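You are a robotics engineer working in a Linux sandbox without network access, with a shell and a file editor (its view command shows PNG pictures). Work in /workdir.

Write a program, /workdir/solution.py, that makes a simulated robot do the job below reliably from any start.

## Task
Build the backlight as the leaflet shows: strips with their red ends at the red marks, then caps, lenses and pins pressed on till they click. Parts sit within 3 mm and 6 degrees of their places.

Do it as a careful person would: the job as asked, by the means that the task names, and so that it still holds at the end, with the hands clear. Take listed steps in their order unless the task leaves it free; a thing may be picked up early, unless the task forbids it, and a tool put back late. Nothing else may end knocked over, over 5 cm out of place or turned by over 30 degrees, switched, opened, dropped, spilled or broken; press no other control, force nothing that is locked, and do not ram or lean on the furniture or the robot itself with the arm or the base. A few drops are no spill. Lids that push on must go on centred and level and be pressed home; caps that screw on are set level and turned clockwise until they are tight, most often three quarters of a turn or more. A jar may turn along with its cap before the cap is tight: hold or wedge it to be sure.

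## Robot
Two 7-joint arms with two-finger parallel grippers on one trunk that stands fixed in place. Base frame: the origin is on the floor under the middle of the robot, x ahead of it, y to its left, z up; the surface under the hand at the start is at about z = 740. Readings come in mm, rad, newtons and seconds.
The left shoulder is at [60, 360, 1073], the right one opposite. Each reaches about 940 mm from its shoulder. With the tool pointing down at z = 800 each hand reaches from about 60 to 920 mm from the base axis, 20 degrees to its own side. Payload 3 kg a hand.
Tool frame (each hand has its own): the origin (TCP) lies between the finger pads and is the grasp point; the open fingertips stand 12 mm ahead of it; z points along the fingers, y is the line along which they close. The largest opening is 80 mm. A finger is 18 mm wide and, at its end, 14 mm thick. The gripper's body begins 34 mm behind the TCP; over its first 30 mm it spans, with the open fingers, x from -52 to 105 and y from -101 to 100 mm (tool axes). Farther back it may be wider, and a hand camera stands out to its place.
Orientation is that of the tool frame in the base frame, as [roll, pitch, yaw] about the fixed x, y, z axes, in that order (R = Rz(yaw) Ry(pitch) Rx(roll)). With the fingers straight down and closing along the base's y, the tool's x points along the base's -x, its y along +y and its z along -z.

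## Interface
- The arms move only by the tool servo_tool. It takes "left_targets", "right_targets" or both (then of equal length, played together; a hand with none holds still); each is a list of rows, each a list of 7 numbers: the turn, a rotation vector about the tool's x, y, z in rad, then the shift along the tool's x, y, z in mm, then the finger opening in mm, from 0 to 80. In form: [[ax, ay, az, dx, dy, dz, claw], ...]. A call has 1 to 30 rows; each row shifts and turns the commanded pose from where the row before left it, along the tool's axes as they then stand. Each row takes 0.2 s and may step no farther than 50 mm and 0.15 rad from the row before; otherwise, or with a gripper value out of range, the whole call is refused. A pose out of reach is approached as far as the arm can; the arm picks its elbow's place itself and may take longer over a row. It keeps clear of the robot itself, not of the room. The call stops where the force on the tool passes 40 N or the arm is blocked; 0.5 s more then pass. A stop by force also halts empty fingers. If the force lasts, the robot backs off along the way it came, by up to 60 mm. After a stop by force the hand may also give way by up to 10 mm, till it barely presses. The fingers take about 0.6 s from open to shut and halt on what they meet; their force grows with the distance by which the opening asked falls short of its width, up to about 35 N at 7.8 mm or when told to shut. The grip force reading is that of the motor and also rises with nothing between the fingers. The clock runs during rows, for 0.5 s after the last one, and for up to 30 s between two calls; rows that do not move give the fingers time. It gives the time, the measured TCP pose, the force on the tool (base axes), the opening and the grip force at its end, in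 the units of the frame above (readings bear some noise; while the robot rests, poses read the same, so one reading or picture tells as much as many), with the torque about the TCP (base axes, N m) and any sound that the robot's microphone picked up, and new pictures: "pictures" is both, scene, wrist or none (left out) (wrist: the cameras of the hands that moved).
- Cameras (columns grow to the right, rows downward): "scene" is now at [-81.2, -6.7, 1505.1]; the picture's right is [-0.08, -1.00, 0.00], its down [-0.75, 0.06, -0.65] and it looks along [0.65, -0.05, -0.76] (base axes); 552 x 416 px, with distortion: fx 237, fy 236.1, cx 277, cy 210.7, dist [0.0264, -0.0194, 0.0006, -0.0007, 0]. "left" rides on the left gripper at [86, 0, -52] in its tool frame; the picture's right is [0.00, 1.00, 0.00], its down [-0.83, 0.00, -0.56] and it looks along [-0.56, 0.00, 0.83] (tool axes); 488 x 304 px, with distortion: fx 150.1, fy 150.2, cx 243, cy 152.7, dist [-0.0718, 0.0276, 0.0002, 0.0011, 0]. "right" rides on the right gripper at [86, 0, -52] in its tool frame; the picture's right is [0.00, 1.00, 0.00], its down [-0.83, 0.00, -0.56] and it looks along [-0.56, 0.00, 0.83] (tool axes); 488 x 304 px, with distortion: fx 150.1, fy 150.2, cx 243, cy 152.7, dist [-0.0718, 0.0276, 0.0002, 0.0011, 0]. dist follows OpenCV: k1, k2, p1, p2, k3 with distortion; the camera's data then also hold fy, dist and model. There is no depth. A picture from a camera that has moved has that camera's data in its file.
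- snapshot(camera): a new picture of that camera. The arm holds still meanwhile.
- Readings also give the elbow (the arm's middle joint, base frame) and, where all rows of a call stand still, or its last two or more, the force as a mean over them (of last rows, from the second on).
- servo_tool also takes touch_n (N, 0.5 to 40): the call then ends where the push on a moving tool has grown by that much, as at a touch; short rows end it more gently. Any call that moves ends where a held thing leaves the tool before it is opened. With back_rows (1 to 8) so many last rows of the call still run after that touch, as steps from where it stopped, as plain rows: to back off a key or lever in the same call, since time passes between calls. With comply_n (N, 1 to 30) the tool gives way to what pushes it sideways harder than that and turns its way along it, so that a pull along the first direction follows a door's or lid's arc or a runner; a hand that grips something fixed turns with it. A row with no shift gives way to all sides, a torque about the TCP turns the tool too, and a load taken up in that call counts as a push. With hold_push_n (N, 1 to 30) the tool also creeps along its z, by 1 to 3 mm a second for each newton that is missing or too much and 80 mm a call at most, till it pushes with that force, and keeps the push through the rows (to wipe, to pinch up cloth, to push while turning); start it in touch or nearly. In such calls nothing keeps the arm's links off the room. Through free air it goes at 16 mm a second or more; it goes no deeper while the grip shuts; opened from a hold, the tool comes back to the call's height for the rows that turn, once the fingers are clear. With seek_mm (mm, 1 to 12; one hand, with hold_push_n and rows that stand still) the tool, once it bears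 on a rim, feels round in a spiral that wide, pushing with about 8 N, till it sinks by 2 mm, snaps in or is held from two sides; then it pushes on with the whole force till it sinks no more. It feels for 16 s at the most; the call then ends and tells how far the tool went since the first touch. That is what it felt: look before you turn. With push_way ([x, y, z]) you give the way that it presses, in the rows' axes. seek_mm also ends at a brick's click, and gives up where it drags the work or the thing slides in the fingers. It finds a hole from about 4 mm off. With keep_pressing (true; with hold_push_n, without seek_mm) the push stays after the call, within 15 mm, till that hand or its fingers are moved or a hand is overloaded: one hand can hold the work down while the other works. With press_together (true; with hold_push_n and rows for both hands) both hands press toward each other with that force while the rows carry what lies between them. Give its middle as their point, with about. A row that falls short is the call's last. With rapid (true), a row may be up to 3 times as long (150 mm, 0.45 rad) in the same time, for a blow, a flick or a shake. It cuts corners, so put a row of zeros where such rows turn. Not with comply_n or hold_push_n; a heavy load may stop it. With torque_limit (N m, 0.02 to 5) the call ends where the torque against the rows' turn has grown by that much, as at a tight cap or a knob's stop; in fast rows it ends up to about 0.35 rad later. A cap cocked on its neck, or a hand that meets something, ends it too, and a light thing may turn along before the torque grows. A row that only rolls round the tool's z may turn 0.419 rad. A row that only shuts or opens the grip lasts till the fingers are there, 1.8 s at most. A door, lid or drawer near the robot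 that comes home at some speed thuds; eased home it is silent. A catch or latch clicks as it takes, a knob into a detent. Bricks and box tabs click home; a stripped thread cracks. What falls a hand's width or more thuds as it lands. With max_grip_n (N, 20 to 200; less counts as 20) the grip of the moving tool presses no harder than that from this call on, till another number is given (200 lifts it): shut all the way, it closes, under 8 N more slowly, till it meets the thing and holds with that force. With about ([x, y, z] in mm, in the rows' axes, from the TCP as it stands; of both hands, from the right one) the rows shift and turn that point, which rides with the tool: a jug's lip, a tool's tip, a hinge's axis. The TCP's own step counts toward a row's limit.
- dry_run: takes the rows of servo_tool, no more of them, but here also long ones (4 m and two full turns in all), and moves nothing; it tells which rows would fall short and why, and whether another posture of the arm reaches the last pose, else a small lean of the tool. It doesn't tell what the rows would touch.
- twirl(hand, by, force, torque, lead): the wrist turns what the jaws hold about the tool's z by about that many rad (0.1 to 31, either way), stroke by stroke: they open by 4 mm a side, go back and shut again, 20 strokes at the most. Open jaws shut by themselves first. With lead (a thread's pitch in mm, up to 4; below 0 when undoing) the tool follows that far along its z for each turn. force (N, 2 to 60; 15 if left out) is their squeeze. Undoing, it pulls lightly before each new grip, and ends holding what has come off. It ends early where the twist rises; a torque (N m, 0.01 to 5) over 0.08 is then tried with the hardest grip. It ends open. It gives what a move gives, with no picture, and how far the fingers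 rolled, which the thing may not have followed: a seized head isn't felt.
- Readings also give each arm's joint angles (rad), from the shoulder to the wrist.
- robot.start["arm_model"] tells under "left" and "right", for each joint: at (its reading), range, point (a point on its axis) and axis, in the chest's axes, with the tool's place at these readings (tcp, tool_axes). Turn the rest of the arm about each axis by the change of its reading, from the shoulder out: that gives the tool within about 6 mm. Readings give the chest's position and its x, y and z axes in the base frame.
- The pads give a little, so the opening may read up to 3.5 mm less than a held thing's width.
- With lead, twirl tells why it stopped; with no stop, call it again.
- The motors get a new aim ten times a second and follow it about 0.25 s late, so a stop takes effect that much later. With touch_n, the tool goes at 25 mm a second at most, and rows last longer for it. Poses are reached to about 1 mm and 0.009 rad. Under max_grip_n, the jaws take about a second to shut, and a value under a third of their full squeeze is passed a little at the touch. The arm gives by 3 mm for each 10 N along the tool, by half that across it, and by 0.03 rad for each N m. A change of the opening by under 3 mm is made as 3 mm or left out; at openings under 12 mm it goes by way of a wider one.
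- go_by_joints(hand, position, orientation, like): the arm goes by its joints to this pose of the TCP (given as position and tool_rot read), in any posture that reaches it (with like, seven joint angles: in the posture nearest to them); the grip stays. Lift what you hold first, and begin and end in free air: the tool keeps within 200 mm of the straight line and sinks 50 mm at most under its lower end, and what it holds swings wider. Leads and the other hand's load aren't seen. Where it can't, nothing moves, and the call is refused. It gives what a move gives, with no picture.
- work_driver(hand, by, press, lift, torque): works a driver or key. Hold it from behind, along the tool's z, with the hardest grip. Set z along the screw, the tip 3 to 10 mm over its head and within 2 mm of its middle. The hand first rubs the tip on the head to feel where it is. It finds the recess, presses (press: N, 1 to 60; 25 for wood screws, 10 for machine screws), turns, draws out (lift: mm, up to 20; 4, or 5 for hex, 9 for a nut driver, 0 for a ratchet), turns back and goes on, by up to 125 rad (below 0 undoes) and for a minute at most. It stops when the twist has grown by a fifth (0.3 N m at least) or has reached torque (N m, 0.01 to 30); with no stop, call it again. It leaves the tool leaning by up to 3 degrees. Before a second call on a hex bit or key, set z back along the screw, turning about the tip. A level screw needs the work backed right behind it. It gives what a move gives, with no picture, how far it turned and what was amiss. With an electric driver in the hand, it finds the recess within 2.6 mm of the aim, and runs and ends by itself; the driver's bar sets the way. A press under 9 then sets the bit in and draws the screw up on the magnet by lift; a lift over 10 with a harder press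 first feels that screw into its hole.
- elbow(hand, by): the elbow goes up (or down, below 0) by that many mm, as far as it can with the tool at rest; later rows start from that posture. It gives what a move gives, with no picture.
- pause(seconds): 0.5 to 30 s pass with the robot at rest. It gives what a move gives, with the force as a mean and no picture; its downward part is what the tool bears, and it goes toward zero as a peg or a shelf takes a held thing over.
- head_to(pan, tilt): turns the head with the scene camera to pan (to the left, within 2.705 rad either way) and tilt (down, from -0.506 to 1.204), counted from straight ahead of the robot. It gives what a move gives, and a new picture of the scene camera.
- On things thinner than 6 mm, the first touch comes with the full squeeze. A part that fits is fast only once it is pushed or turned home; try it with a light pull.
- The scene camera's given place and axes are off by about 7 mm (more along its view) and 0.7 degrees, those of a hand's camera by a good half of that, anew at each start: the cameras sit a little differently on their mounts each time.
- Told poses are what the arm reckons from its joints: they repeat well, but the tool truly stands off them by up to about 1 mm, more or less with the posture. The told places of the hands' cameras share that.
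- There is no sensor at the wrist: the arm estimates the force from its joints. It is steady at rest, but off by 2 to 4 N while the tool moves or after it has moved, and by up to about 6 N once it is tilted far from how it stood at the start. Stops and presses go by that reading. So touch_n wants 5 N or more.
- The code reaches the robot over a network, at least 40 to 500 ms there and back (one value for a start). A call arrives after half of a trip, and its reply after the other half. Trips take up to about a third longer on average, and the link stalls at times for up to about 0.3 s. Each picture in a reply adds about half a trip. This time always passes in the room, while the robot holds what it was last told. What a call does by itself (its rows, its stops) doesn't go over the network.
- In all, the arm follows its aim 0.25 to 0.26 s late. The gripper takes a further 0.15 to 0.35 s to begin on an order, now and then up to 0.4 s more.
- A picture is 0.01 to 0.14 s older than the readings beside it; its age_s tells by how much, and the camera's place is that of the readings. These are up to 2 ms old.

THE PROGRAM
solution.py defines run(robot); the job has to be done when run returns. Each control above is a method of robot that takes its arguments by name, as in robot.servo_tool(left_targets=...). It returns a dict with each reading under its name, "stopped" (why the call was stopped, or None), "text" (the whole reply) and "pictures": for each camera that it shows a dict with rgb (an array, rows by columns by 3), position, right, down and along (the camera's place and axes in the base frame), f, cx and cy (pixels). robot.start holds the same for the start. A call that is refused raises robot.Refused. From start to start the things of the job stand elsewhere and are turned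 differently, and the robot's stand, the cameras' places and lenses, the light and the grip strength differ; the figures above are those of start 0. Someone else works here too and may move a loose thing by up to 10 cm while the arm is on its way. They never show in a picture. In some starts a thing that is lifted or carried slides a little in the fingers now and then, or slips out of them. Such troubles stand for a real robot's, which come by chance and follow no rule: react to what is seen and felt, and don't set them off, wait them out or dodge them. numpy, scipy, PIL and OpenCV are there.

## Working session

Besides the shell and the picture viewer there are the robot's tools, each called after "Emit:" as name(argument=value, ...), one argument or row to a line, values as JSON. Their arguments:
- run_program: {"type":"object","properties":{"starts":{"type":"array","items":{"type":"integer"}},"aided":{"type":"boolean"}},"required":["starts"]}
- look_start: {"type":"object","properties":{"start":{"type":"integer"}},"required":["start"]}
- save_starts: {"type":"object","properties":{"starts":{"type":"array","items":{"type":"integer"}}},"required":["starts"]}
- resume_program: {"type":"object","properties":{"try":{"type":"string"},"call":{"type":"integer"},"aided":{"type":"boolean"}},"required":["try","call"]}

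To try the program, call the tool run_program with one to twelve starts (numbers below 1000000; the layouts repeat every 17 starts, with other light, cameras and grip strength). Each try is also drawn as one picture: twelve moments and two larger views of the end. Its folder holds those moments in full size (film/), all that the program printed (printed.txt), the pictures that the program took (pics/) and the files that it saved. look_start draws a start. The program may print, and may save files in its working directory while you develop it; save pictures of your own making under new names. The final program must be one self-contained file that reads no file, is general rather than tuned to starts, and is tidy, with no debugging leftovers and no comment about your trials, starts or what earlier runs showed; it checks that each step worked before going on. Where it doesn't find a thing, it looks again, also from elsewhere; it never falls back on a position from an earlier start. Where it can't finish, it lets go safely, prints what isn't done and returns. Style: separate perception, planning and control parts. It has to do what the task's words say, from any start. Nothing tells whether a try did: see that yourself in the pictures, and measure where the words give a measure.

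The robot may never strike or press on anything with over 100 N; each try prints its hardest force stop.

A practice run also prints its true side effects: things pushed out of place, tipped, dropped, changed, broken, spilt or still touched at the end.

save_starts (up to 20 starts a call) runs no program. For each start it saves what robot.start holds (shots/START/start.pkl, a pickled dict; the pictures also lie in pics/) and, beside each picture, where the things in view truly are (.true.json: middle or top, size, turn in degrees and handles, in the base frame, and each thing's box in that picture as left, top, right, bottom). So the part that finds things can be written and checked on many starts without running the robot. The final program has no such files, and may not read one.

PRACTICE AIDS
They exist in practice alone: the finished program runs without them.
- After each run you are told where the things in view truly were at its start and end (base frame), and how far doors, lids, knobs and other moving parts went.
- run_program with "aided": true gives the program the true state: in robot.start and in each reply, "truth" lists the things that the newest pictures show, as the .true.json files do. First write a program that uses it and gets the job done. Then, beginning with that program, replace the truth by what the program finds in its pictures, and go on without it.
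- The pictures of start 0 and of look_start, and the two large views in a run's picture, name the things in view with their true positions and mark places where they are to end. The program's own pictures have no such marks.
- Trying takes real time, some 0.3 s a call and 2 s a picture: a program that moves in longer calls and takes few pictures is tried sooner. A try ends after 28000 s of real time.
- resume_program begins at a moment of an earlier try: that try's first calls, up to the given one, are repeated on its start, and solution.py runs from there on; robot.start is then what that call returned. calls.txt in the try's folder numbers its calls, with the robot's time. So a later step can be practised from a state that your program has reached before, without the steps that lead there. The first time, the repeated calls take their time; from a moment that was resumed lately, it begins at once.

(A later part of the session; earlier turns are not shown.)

```bash
cd /workdir && wc -l src/*.py solution.py && ls runs | tail -5 && cat dev/mk.sh && cat dev/xd.py && cat dev/xj.py && cat dev/resume.txt
```

```text
   328 src/a_geometry.py
   279 src/b1_view.py
   253 src/b2_chassis.py
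   229 src/b3_parts.py
   267 src/b4_scene.py
    62 src/c1_reach.py
    54 src/c2_relief.py
   371 src/c3_planner.py
   222 src/d_arm.py
   421 src/e_job.py
  2639 solution.py
  5125 total
016_start18
016_start19
016_start24
016_start26
016_start30
#!/bin/bash
# mk.sh [experiment files...] : builds solution.py with the harness
cd /workdir; cat src/*.py dev/harness.py "$@" > solution.py; python3 -m py_compile solution.py && echo built
CAP_CLOCK=1900
def scenario(rec,job):
    lay=_layout(rec); rng=np.random.default_rng(lay)
    if lay in (5,9,11,15):
        seat_part=Job.seat_part; count={}
        def dropping(s,arm):
            k=arm.load.part.kind; count[k.name]=count.get(k.name,0)+1
            if count[k.name] not in {'cap':(2,),'lens':(2,5,8),'pin':(1,)}[k.name]: return seat_part(s,arm)
            for _ in range(200):
                xy=[(rng.choice([-1,1])*rng.uniform(140,158),rng.choice([-88,-30,30,88])),(rng.uniform(-150,150),rng.uniform(-90,90)),(-22,rng.uniform(22,38))][rng.choice(3,p=(.45,.4,.15))]
                spot=s.scene.chassis((*xy,rng.uniform(38,50))); pose=Pose(spot,arm.reach.outward(spot)+rng.uniform(-1,1))
                if s.plan()._effort(arm.side,pose,30)<2: break
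            arm.travel(s.way(arm,pose))
            arm.release(30); raise Setback(f'DROPPED {k.name} {np.round(xy)}')
        Job.seat_part=dropping
    job.build()
_DETAIL=[]; _STATES={}; CAP_CLOCK=1300
_LAY={0:(563,-34),1:(501,-53),2:(694,-14),3:(607,89),4:(641,-55),5:(614,-8),6:(570,-6),7:(532,-157),8:(620,20),9:(608,-80),10:(654,39),11:(636,-151),12:(583,1),13:(619,-9),14:(694,-2),15:(612,7),16:(713,-3)}
class _Stop(BaseException): pass
def _f(p): return f'({p.position[0]:.0f},{p.position[1]:.0f},{p.position[2]:.1f} y{p.yaw/DEG:.0f} l{p.lean/DEG:.0f})'
def _p(p): return 'gone' if p is None else f'{p.kind.name}{p.centre.round(1)} t{p.tilt/DEG:.0f} y{wrap(p.yaw)/DEG:.0f} q{p.quality:.2f}'
def _wrap(cls,name,after=None,before=None):
    f=getattr(cls,name)
    def g(self,*a,**k):
        if before: before(self,*a,**k)
        r=f(self,*a,**k)
        if after: after(self,r,*a,**k)
        return r
    setattr(cls,name,g)
def _layout(rec):
    c=[t for t in rec.start.get('truth') or [] if 'chassis' in t['name']]
    return min(_LAY,key=lambda s:apart(_LAY[s],c[0]['centre'])) if c else None
class _P(_pickle.Pickler):
    def persistent_id(s,o): return 'robot' if isinstance(o,Recorder) else o.name if isinstance(o,Kind) else None
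def _dump(job):
    import io
    b=io.BytesIO(); keep=[a.reading for a in job.arms.values()]
    for a in job.arms.values(): a.reading={k:v for k,v in a.reading.items() if k not in('pictures','truth')}
    _P(b).dump(job)
    for a,r in zip(job.arms.values(),keep): a.reading=r
    return b.getvalue()
def _load(data,rec):
    import io
    class U(_pickle.Unpickler):
        def persistent_load(s,i): return rec if i=='robot' else {'cap':CAP,'lens':LENS,'pin':PIN}[i]
    return U(io.BytesIO(data)).load()
def instrument(rec,job):
    import builtins
    def log(*a):
        _DETAIL.append(f'[{rec.n}|{rec.last.get("clock")}] '+' '.join(map(str,a)))
    rec.say=log
    def loud(*a): builtins.print(f'[{rec.n}|{rec.last.get("clock"):.0f}]',*[str(x).replace('Trying again: ','')[:110] if 'Traceback' not in str(x) else x for x in a]); log('!!',*a)
    globals()['print']=loud
    def near(p):
        T=[t for t in rec.truth or [] if t['name'].split()[-1] in ('cap','lens','pin')]
        if not T or p is None: return ''
        t=min(T,key=lambda t:np.linalg.norm(t['centre']-p.centre)); return f"T {t['name'].split()[-1]} d{(t['centre']-p.centre).round(1)} t{t['tilt']} y{t['yaw']}"
    def surveyed(s,r,views):
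        log('SURVEY',round(s.table,1),{n[:3]:(*f.origin[:2].round().astype(int).tolist(),round(f.yaw/DEG)) for n,f in s.furniture.items()},'strips',len(s.strips),{k.name:len(s.loose(k)) for k in (CAP,LENS,PIN)},*[_p(p) for p in s.parts if s.over_chassis(p.centre) or p.quality<0.7])
    def check(s,*a,**k):
        if rec.last.get('clock',0)>rec.cap: raise _Stop()
    rec.cap=rec.last.get('clock',0)+CAP_CLOCK
    _wrap(Job,'advance',before=lambda s,k: (_STATES.__setitem__(rec.n,_dump(s)),log('ADVANCE',k and k.name),check(s)))
    _wrap(Job,'take_stock',before=check)
    _wrap(Scene,'survey',surveyed)
    _wrap(Scene,'track_chassis',lambda s,r,v: log('  chassis',r and (r.origin.round(1),round(r.yaw/DEG,2))))
    _wrap(Scene,'shows_filled',lambda s,r,v,seat: r or log('  filled?',seat,r))
    _wrap(Job,'inspect',lambda s,r,arm,part: log('INSPECT',arm.side,_p(r[0]),near(r[0] or part)))
    _wrap(Job,'examine',lambda s,r,views,part: log('  examine',len(views),_p(r),'q',rec.q,near(r)))
    _wrap(Scene,'identify',lambda s,r,*a: setattr(rec,'q',[round(float(x.part.quality),2) for x in r]))
    sih=strip_in_hand
    def sih2(view,hold):
        r=sih(view,hold); log('  in hand',r and ((hold.inverse()@r).origin.round(1),(Rotation.from_matrix((hold.inverse()@r).axes).as_rotvec()/DEG).round(1))); return r
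    globals()['strip_in_hand']=sih2
    def lowered(s,r,goal,beyond=0):
        log('  lower',s.side,_f(goal),'over',round(r,1),'xy',(s.tool.origin-goal.position)[:2].round(1),'yaw',round((Pose.near(s.tool,goal.yaw).yaw-goal.yaw)/DEG,2),'F',s.force,'touch' if s.reading['stopped'] else '','CLICK'*s.clicked); s.goal=goal
    _wrap(Arm,'lower',lowered)
    _wrap(Arm,'take',lambda s,r,part,tr: log('  grip',s.opening,(s.load.hold if part else s.load.hold.inverse()).origin.round(1),'seating' if tr.seating else f'put lean {tr.put_lean/DEG:.0f}'))
    st=lambda s: f'F{s.force} over {s.height_over(s.goal):.1f} xy {(s.tool.origin-s.goal.position)[:2].round(1)}'
    mv=Arm.move
    def move(s,*a,**k):
        r=mv(s,*a,**k)
        if getattr(s,'trace',None) is not None: s.trace.append(f"{s.force[2]:.0f}/{np.hypot(*s.force[:2]):.0f}@{s.height_over(s.goal):.1f}"+'!'*s.clicked+'#'*bool(r))
        return r
    Arm.move=move
    def pressed(s,r,f,floor):
        if s.trace: log('  PRESS',f,*s.trace,'xy',(s.tool.origin-s.goal.position)[:2].round(1),'op',s.opening)
        s.trace=None
    _wrap(Arm,'press',pressed,lambda s,*a: setattr(s,'trace',[]))
    _wrap(Arm,'drag',lambda s,r,a,b: log('  DRAG',_f(a),_f(b)))
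    _wrap(Job,'press_home',lambda s,r,p: r and log('PRESSED HOME'))
    _wrap(Job,'press_from_above',before=lambda s,*a: log('  FROM ABOVE'))
    _wrap(Job,'seat_part',lambda s,r,arm: log('SEATED',sum(x.filled for x in s.scene.seats)))
    _wrap(Job,'set_down',lambda s,r,arm: log('SET DOWN'))
    _wrap(Job,'lay_strip',lambda s,r,arm: log('LAID'))
def _resumed(rec):
    """the state saved at the moment that a resumed try begins with"""
    import glob
    if rec.start.get('clock',0)<1: return None
    run,call=open('/workdir/dev/resume.txt').read().split()
    job=_load(_pickle.load(open(glob.glob(f'/workdir/runs/{run}/states.pkl')[0],'rb'))[int(call)],rec); rec.n=int(call)
    for a in job.arms.values(): a.reading=rec.start
    return job
def scenario(rec,job): job.build()
def experiment(rec):
    rec.verbose=False
    job=_resumed(rec) or Job(rec); instrument(rec,job)
    try:
        try: scenario(rec,job)
        finally: job.wind_up()
    except _Stop: print('clock cap')
    except Exception: print(_tb.format_exc())
    open('detail.txt','w').write('\n'.join(_DETAIL)+'\n'); _pickle.dump(_STATES,open('states.pkl','wb'))cat: dev/resume.txt: No such file or directory
```

```bash
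cd /workdir && cat src/e_job.py
```

```text
# =============================================================================
# The job
# =============================================================================

class Job:
    """Works through the leaflet's steps; after a setback it takes stock and goes on."""

    STAGES = (None, CAP, LENS, PIN)
    PATIENCE = 7
    HOVER = 22.0
    CLOSE_LOOK = 125.0

    def __init__(self, robot):
        self.scene = Scene()
        self.arms = {side: Arm(robot, side) for side in ("left", "right")}
        self.surveys = 0
        self.attempts = []

    def build(self):
        if self.persevere(self.get_ready, lambda: all(arm.optics.calibrated for arm in self.arms.values())):
            all(self.finish_stage(kind) for kind in self.STAGES)

    def persevere(self, step, done, limit=PATIENCE):
        """Repeats a step until done() holds, taking stock after each setback; returns whether it came to hold."""
        setbacks, upset = 0, False
        for _ in range(3 * limit):
            if done() or setbacks > limit:
                break
            try:
                if upset:
                    self.take_stock()
                upset = False
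                step()
            except Setback as setback:
                print(f"Trying again: {setback}.")
                setbacks, upset = setbacks + 1, True
                self.get_clear()
        return done()

    def finish_stage(self, kind):
        for _ in range(3):
            while self.scene.open_seats(kind):
                count = len(self.scene.open_seats(kind))
                if not self.persevere(lambda: self.advance(kind), lambda: len(self.scene.open_seats(kind)) < count):
                    return False
            if self.confirm(kind):
                return True
        return False

    def advance(self, kind):
        """One pick, unless a hand is loaded already, and one put."""
        if not any(arm.load for arm in self.arms.values()):
            if kind:
                self.fetch_part(kind)
            else:
                self.fetch_strip()
        for arm in self.arms.values():
            if arm.load and not arm.load.transfer.seating:
                self.set_down(arm)
            elif arm.load and arm.load.part:
                self.seat_part(arm)
            elif arm.load:
                self.lay_strip(arm)

    # Getting about

    def plan(self, without=None):
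        return Planner(self.scene, self.arms, without)

    def way(self, arm, goal):
        """A route to the goal, with the other arm out of the way."""
        for other in self.arms.values():
            if other is not arm:
                self.park(other)
        return self.route(arm, goal)

    def route(self, arm, goal):
        load = arm.load_points
        if arm.load and not arm.load.part:
            load = np.vstack([load, load + 15 * UP])
        route = goal and self.plan().route(arm.side, goal, load)
        if not route:
            raise Setback(f"the {arm.side} arm finds no way")
        return route

    def park(self, arm):
        parking = self.plan().parking(arm.side)
        if np.linalg.norm(arm.pose.position - parking.position) > 20:
            arm.travel(self.route(arm, parking))

    def look_at(self, arm, point, distance=CLOSE_LOOK, slant=0.0, yaws=Planner.YAWS):
        _, pose = self.plan().look(arm.side, point, distance, slant, yaws)
        return arm.look(self.way(arm, pose))

    def nearest_arm(self, point):
        plan = self.plan()
        return min(self.arms.values(), key=lambda arm: plan.look(arm.side, point, self.CLOSE_LOOK)[0]
                   + apart(point, arm.reach.shoulder) / 100)

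    def get_clear(self):
        """Lifts the hands out of the work."""
        for arm in self.arms.values():
            with contextlib.suppress(Setback):
                if arm.pose.position[2] < self.scene.table + 120:
                    arm.rise(45)
                    arm.move(arm.reach.within(arm.pose, 640), rest=1)

    def wind_up(self):
        """Lets go of what is still held, clears the hands and tells what isn't done."""
        for step in (self.let_go, self.park):
            for arm in self.arms.values():
                try:
                    step(arm)
                except Setback as setback:
                    print(f"While clearing up: {setback}.")
                    self.get_clear()
        undone = [str(seat) for seat in self.scene.seats if not seat.filled]
        print("Not done: " + ", ".join(undone) if undone else "The backlight is built.")

    def let_go(self, arm):
        """Puts a load back where it came from."""
        if arm.load:
            transfer = arm.load.transfer
            arm.travel(self.way(arm, transfer.pick.raised(self.HOVER)))
            arm.lower(transfer.pick, beyond=1)
            arm.release(transfer.opening)

    # Taking stock

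    def overlook(self, arm):
        return [arm.look(self.way(arm, pose), claw=None if arm.load else 30)
                for pose in self.plan().stations(arm.side, self.surveys)]

    def take_stock(self):
        """Surveys the whole table, each time from other places; returns each arm's views."""
        views = {}
        for side, arm in self.arms.items():
            views[side] = self.overlook(arm)
            if not arm.optics.calibrated:
                balance_colours(views[side], self.scene.table)
        self.surveys += 1
        self.scene.survey(views["left"] + views["right"])
        if "chassis" not in self.scene.furniture:
            raise Setback("the chassis is not in sight")
        return views

    def get_ready(self):
        """Finds everything, feels for the table's height and calibrates the hand cameras on the chassis."""
        views = self.take_stock()
        self.feel_table(self.arms["right"])
        for side in ("right", "left"):
            arm = self.arms[side]
            views[side] += [arm.look(self.way(arm, pose), claw=50) for pose in self.plan().calibration_looks(side)]
            chassis = calibrate(views[side], Frame.level((*self.scene.chassis.origin[:2], self.scene.table),
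                                                         self.scene.chassis.yaw))
            if chassis is None:
                raise Setback(f"the {side} camera's views of the chassis don't agree")
        self.scene.survey(views["left"] + views["right"])

    def feel_table(self, arm):
        touch = self.plan().probe(arm.side)
        arm.travel(self.way(arm, touch and touch.raised(25)), claw=13)
        height = arm.lower(touch, beyond=15)
        arm.rise(30)
        if abs(height) > 14:
            raise Setback("the table is not where it was expected")
        self.scene.table += height

    def track_chassis(self, view):
        chassis = self.scene.track_chassis(view)
        if chassis is None:
            raise Setback("the chassis is not where it was")
        return chassis

    def hover(self, arm, pose):
        """Goes to a pose over the chassis; returns the view from there and the chassis' frame as this arm sees it."""
        view = arm.look(self.way(arm, pose))
        chassis = self.scene.track_chassis(view)
        if chassis is None:
            chassis = self.track_chassis(self.look_at(arm, self.scene.chassis.origin, 200))
            view = arm.look(self.way(arm, pose))
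        return view, chassis

    def confirm(self, kind):
        """Looks over the seats of one kind; those seen to be empty count as open again."""
        seats = [seat for seat in self.scene.seats if seat.kind is kind]
        unseen = list(seats)

        def look():
            point = self.scene.chassis(unseen[0].point * (0.8, 0.5, 1))
            view = self.look_at(self.nearest_arm(point), point, 200)
            self.track_chassis(view)
            for seat in [seat for seat in unseen if apart(self.scene.chassis(seat.point), view.camera.origin) < 170]:
                filled = self.scene.shows_filled(view, seat)
                if filled is not None:
                    seat.filled = bool(filled)
                    unseen.remove(seat)

        self.persevere(look, lambda: not unseen, 2)
        return all(seat.filled for seat in seats)

    def tried(self, point):
        return sum(apart(point, other) < 15 for other in self.attempts)

    # Strips

    def choose_strip(self):
        """The strip to take next, with the way to take it; what lies on top or over the chassis goes first."""
        def rank(strip):
            in_the_way = self.scene.over_chassis(strip(np.vstack(STRIP_PIECES))).any()
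            return (self.tried(strip.origin) + 3 * self.scene.buried(strip) - 2 * in_the_way,
                    apart(strip.origin, self.scene.chassis.origin))

        for strip in sorted(self.scene.strips, key=rank):
            transfer = self.plan(strip).strip_transfer(strip)
            if transfer:
                return strip, transfer
        raise Setback("no strip that can be taken is in sight")

    def fetch_strip(self):
        strip, transfer = self.choose_strip()
        self.attempts.append(strip.origin)
        arm = self.arms[transfer.side]
        view = arm.look(self.way(arm, transfer.pick.raised(30)), claw=transfer.opening)
        seen = fit_strip([view], strip, (3, 3, 1, 0.02, 0.01, 0.02))
        if seen is None:
            raise Setback("a strip is not where it was")
        transfer.pick = self.plan().laying(arm.side, transfer.hold, seen)
        arm.take(None, transfer)
        self.scene.forget(strip)

    def aim_strip(self, arm, view, place):
        """The pose that brings the strip in the hand, as a view shows it, to a place."""
        hold = strip_in_hand(view, arm.load.hold)
        if hold is None:
            self.let_go(arm)
            raise Setback("the strip has shifted in the hand")
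        arm.load.hold = hold
        return self.plan().laying(arm.side, hold, place)

    def lay_strip(self, arm):
        width = arm.load.transfer.width
        _, choice = self.plan().rib(arm.side, arm.load.hold, width)
        if choice is None:
            self.let_go(arm)
            raise Setback("no rib can be reached with the strip")
        seat, put = choice
        view, chassis = self.hover(arm, put.raised(50))
        view = arm.look([self.aim_strip(arm, view, chassis @ Frame(seat.point)).raised(20)])
        chassis = self.scene.track_chassis(view) or chassis
        put = self.aim_strip(arm, view, chassis @ Frame(seat.point))
        if arm.feel_in(put, ON_STUDS) is None:
            raise Setback("the strip did not go over its studs")
        arm.ease_off()
        arm.release(width + 6)
        view = self.look_at(arm, self.scene.chassis(seat.point), 170)
        seat.filled = True
        self.track_chassis(view)
        if not self.scene.shows_filled(view, seat):
            seat.filled = False
            raise Setback("the strip does not lie flat on its rib")

    # Caps, lenses and pins

    def choose_part(self, kind):
        """The most promising part; from afar a lens and a pin may be taken for each other."""
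        def doubt(part):
            return (self.tried(part.centre) + 1.5 * (part.kind is not kind) + 0.5 * (not part.upright)
                    + self.scene.over_chassis(part.centre) + 2 * (part.quality < 0.7))

        parts = [part for part in self.scene.parts if part.kind is kind
                 or CAP not in (kind, part.kind) and not self.tried(part.centre)]
        if not parts:
            raise Setback(f"no loose {kind.name} is in sight")
        return min(parts, key=lambda part: (doubt(part), apart(part.centre, self.scene.chassis.origin)))

    def examine(self, views, part):
        """Replaces a part in the scene by what these close views show."""
        self.scene.forget(part)
        sightings = [sighting for sighting in self.scene.identify(views, part, 6) if sighting.part.quality > 0.35]
        if not sightings or not self.scene.over_chassis(part.centre) and len(sightings) < len(views):
            raise Setback(f"a {part.kind.name} is not where it was")
        part = self.scene.settle(sightings, self.scene.ground())
        self.scene.parts.append(part)
        return part

    def inspect(self, arm, part):
        """Looks closely at a part and its neighbours; returns the part, or None if it is gone, and the views."""
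        views = [self.look_at(arm, part.centre)]
        self.scene.review(views[0], part.centre, 50)
        near = [other for other in self.scene.parts
                if (other.kind is CAP) == (part.kind is CAP) and apart(other.centre, part.centre) < 30]
        if not near:
            return None, views
        part = min(near, key=lambda other: apart(other.centre, part.centre))
        if not (part.upright or part.inverted) or self.scene.over_chassis(part.centre):
            yaws = part.yaw + (np.pi / 2 if part.kind is PIN else 0) + vec(0, -20, 20, 180, 160, 200) * DEG
            plan = self.plan()
            pose = (plan.look(arm.side, part.centre, 110, 30 * DEG, yaws)[1]
                    or plan.look(arm.side, part.centre, 110, 30 * DEG)[1])
            if pose:
                views.append(arm.look(self.way(arm, pose)))
                part = self.examine(views, part)
        return part, views

    def fetch_part(self, kind):
        part = self.choose_part(kind)
        self.attempts.append(part.centre)
        part, views = self.inspect(self.nearest_arm(part.centre), part)
        for _ in range(3):
            if part is None or part.kind is not kind or self.press_home(part):
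                return
            transfer = self.plan(part).part_transfer(part)
            if transfer is None:
                self.draw_out(part)
                return
            arm, planned = self.arms[transfer.side], part
            if views[0].optics is not arm.optics:
                views = [self.look_at(arm, part.centre)]
            hover = arm.look(self.way(arm, transfer.pick.raised(self.HOVER)), claw=transfer.opening)
            part = self.examine(views + [hover], part)
            if (part.kind is kind and np.linalg.norm(part.centre - planned.centre) < 2
                    and part.frame.axis @ planned.frame.axis > np.cos(8 * DEG)):
                break
            views.append(hover)
        else:
            raise Setback(f"the views of a {kind.name} don't agree")
        transfer.pick = transfer.pick.moved(part.centre - planned.centre)
        arm.take(part, transfer)
        self.scene.forget(part)

    def draw_out(self, part):
        """Moves a part that the fingers can't get round."""
        choice = self.plan(part).drag(part)
        if choice is None:
            raise Setback(f"a {part.kind.name} can't be taken")
        side, start, end = choice
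        arm = self.arms[side]
        arm.travel(self.way(arm, start.raised(self.HOVER)), claw=0)
        arm.drag(start, end)
        part.centre = part.centre + 0.7 * (end.position - start.position)

    def press_home(self, part):
        """Presses a part that was left standing on its seat; returns whether it is home now."""
        seat = self.scene.seat_under(part)
        if seat is None:
            return False
        arm = self.nearest_arm(part.centre)
        put = self.plan(part).over_seat(arm.side, seat)
        _, chassis = self.hover(arm, put and put.raised(self.HOVER + 10))
        arm.clicked = False
        seat.filled = self.press_from_above(arm, part.kind, chassis(seat.point))
        if seat.filled:
            self.scene.forget(part)
        return seat.filled

    def seat_part(self, arm):
        part, grip, transfer = arm.load.part, arm.load.hold.origin, arm.load.transfer
        _, choice = self.plan().seat(arm.side, part.kind, grip, transfer.put_lean)
        if choice is None:
            transfer.seating = False
            raise Setback(f"no seat can be reached with the {part.kind.name}")
        seat, put = choice
        transfer.seating = False
        _, chassis = self.hover(arm, put.raised(self.HOVER))
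        put = arm.feel_in(Pose.placing(grip, chassis(seat.point), put.yaw, put.lean), ON_SEAT[part.kind])
        if put is None:
            raise Setback(f"the {part.kind.name} did not go onto its seat")
        arm.press(ON_SEAT[part.kind].push, put.raised(-0.8))
        arm.ease_off()
        centre = arm.tool(grip) - arm.height_over(put) * UP
        arm.release(transfer.width + 8)
        seat.filled = arm.clicked or self.press_from_above(arm, part.kind, centre)
        if not seat.filled:
            raise Setback(f"the {part.kind.name} did not click")

    def press_from_above(self, arm, kind, centre):
        """Presses a part home with the fingertips, which stay apart for a pin's spike; returns whether it is home."""
        home = Planner.pressing(arm.pose, centre + kind.half_height * UP)
        arm.travel([home.raised(self.HOVER)], claw=8.5 if kind is PIN else 0)
        arm.lower(home)
        arm.press(45, home.raised(-3))
        all_the_way = arm.force[2] > 35 and abs(arm.height_over(home)) < 0.6
        arm.ease_off()
        arm.rise(30)
        return arm.clicked or all_the_way

    def set_down(self, arm):
        """Puts a part down in its new attitude, on a place that a look has shown to be free."""
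        part, transfer = arm.load.part, arm.load.transfer
        _, choice = self.plan().place(arm.side, part, arm.load.hold, transfer.put_lean)
        if choice is None:
            self.let_go(arm)
            raise Setback(f"there is no place for the {part.kind.name}")
        place, put = choice
        view = self.look_at(arm, place)
        self.scene.review(view, place, 50)
        in_holder = place[2] > self.scene.table + 1
        seen = find_hole(view, place) if in_holder else place
        if seen is None or not (in_holder or is_table(view.colours(place + ring(15, 0))).mean() > 0.7):
            raise Setback(f"the place for the {part.kind.name} is not free")
        put = put.moved(seen - place)
        arm.travel(self.way(arm, put.raised(self.HOVER)))
        if not in_holder:
            arm.lower(put, beyond=0.5)
        elif arm.feel_in(put, IN_HOLDER) is None:
            self.let_go(arm)
            raise Setback("the pin did not go into the holder")
        part = Part.at(part.kind, arm.tool @ arm.load.hold)
        arm.release(transfer.width + 12)
        self.scene.parts.append(replace(part, centre=seen + part.clearance * UP))


def run(robot):
    job = Job(robot)
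    try:
        job.build()
    finally:
        job.wind_up()
```

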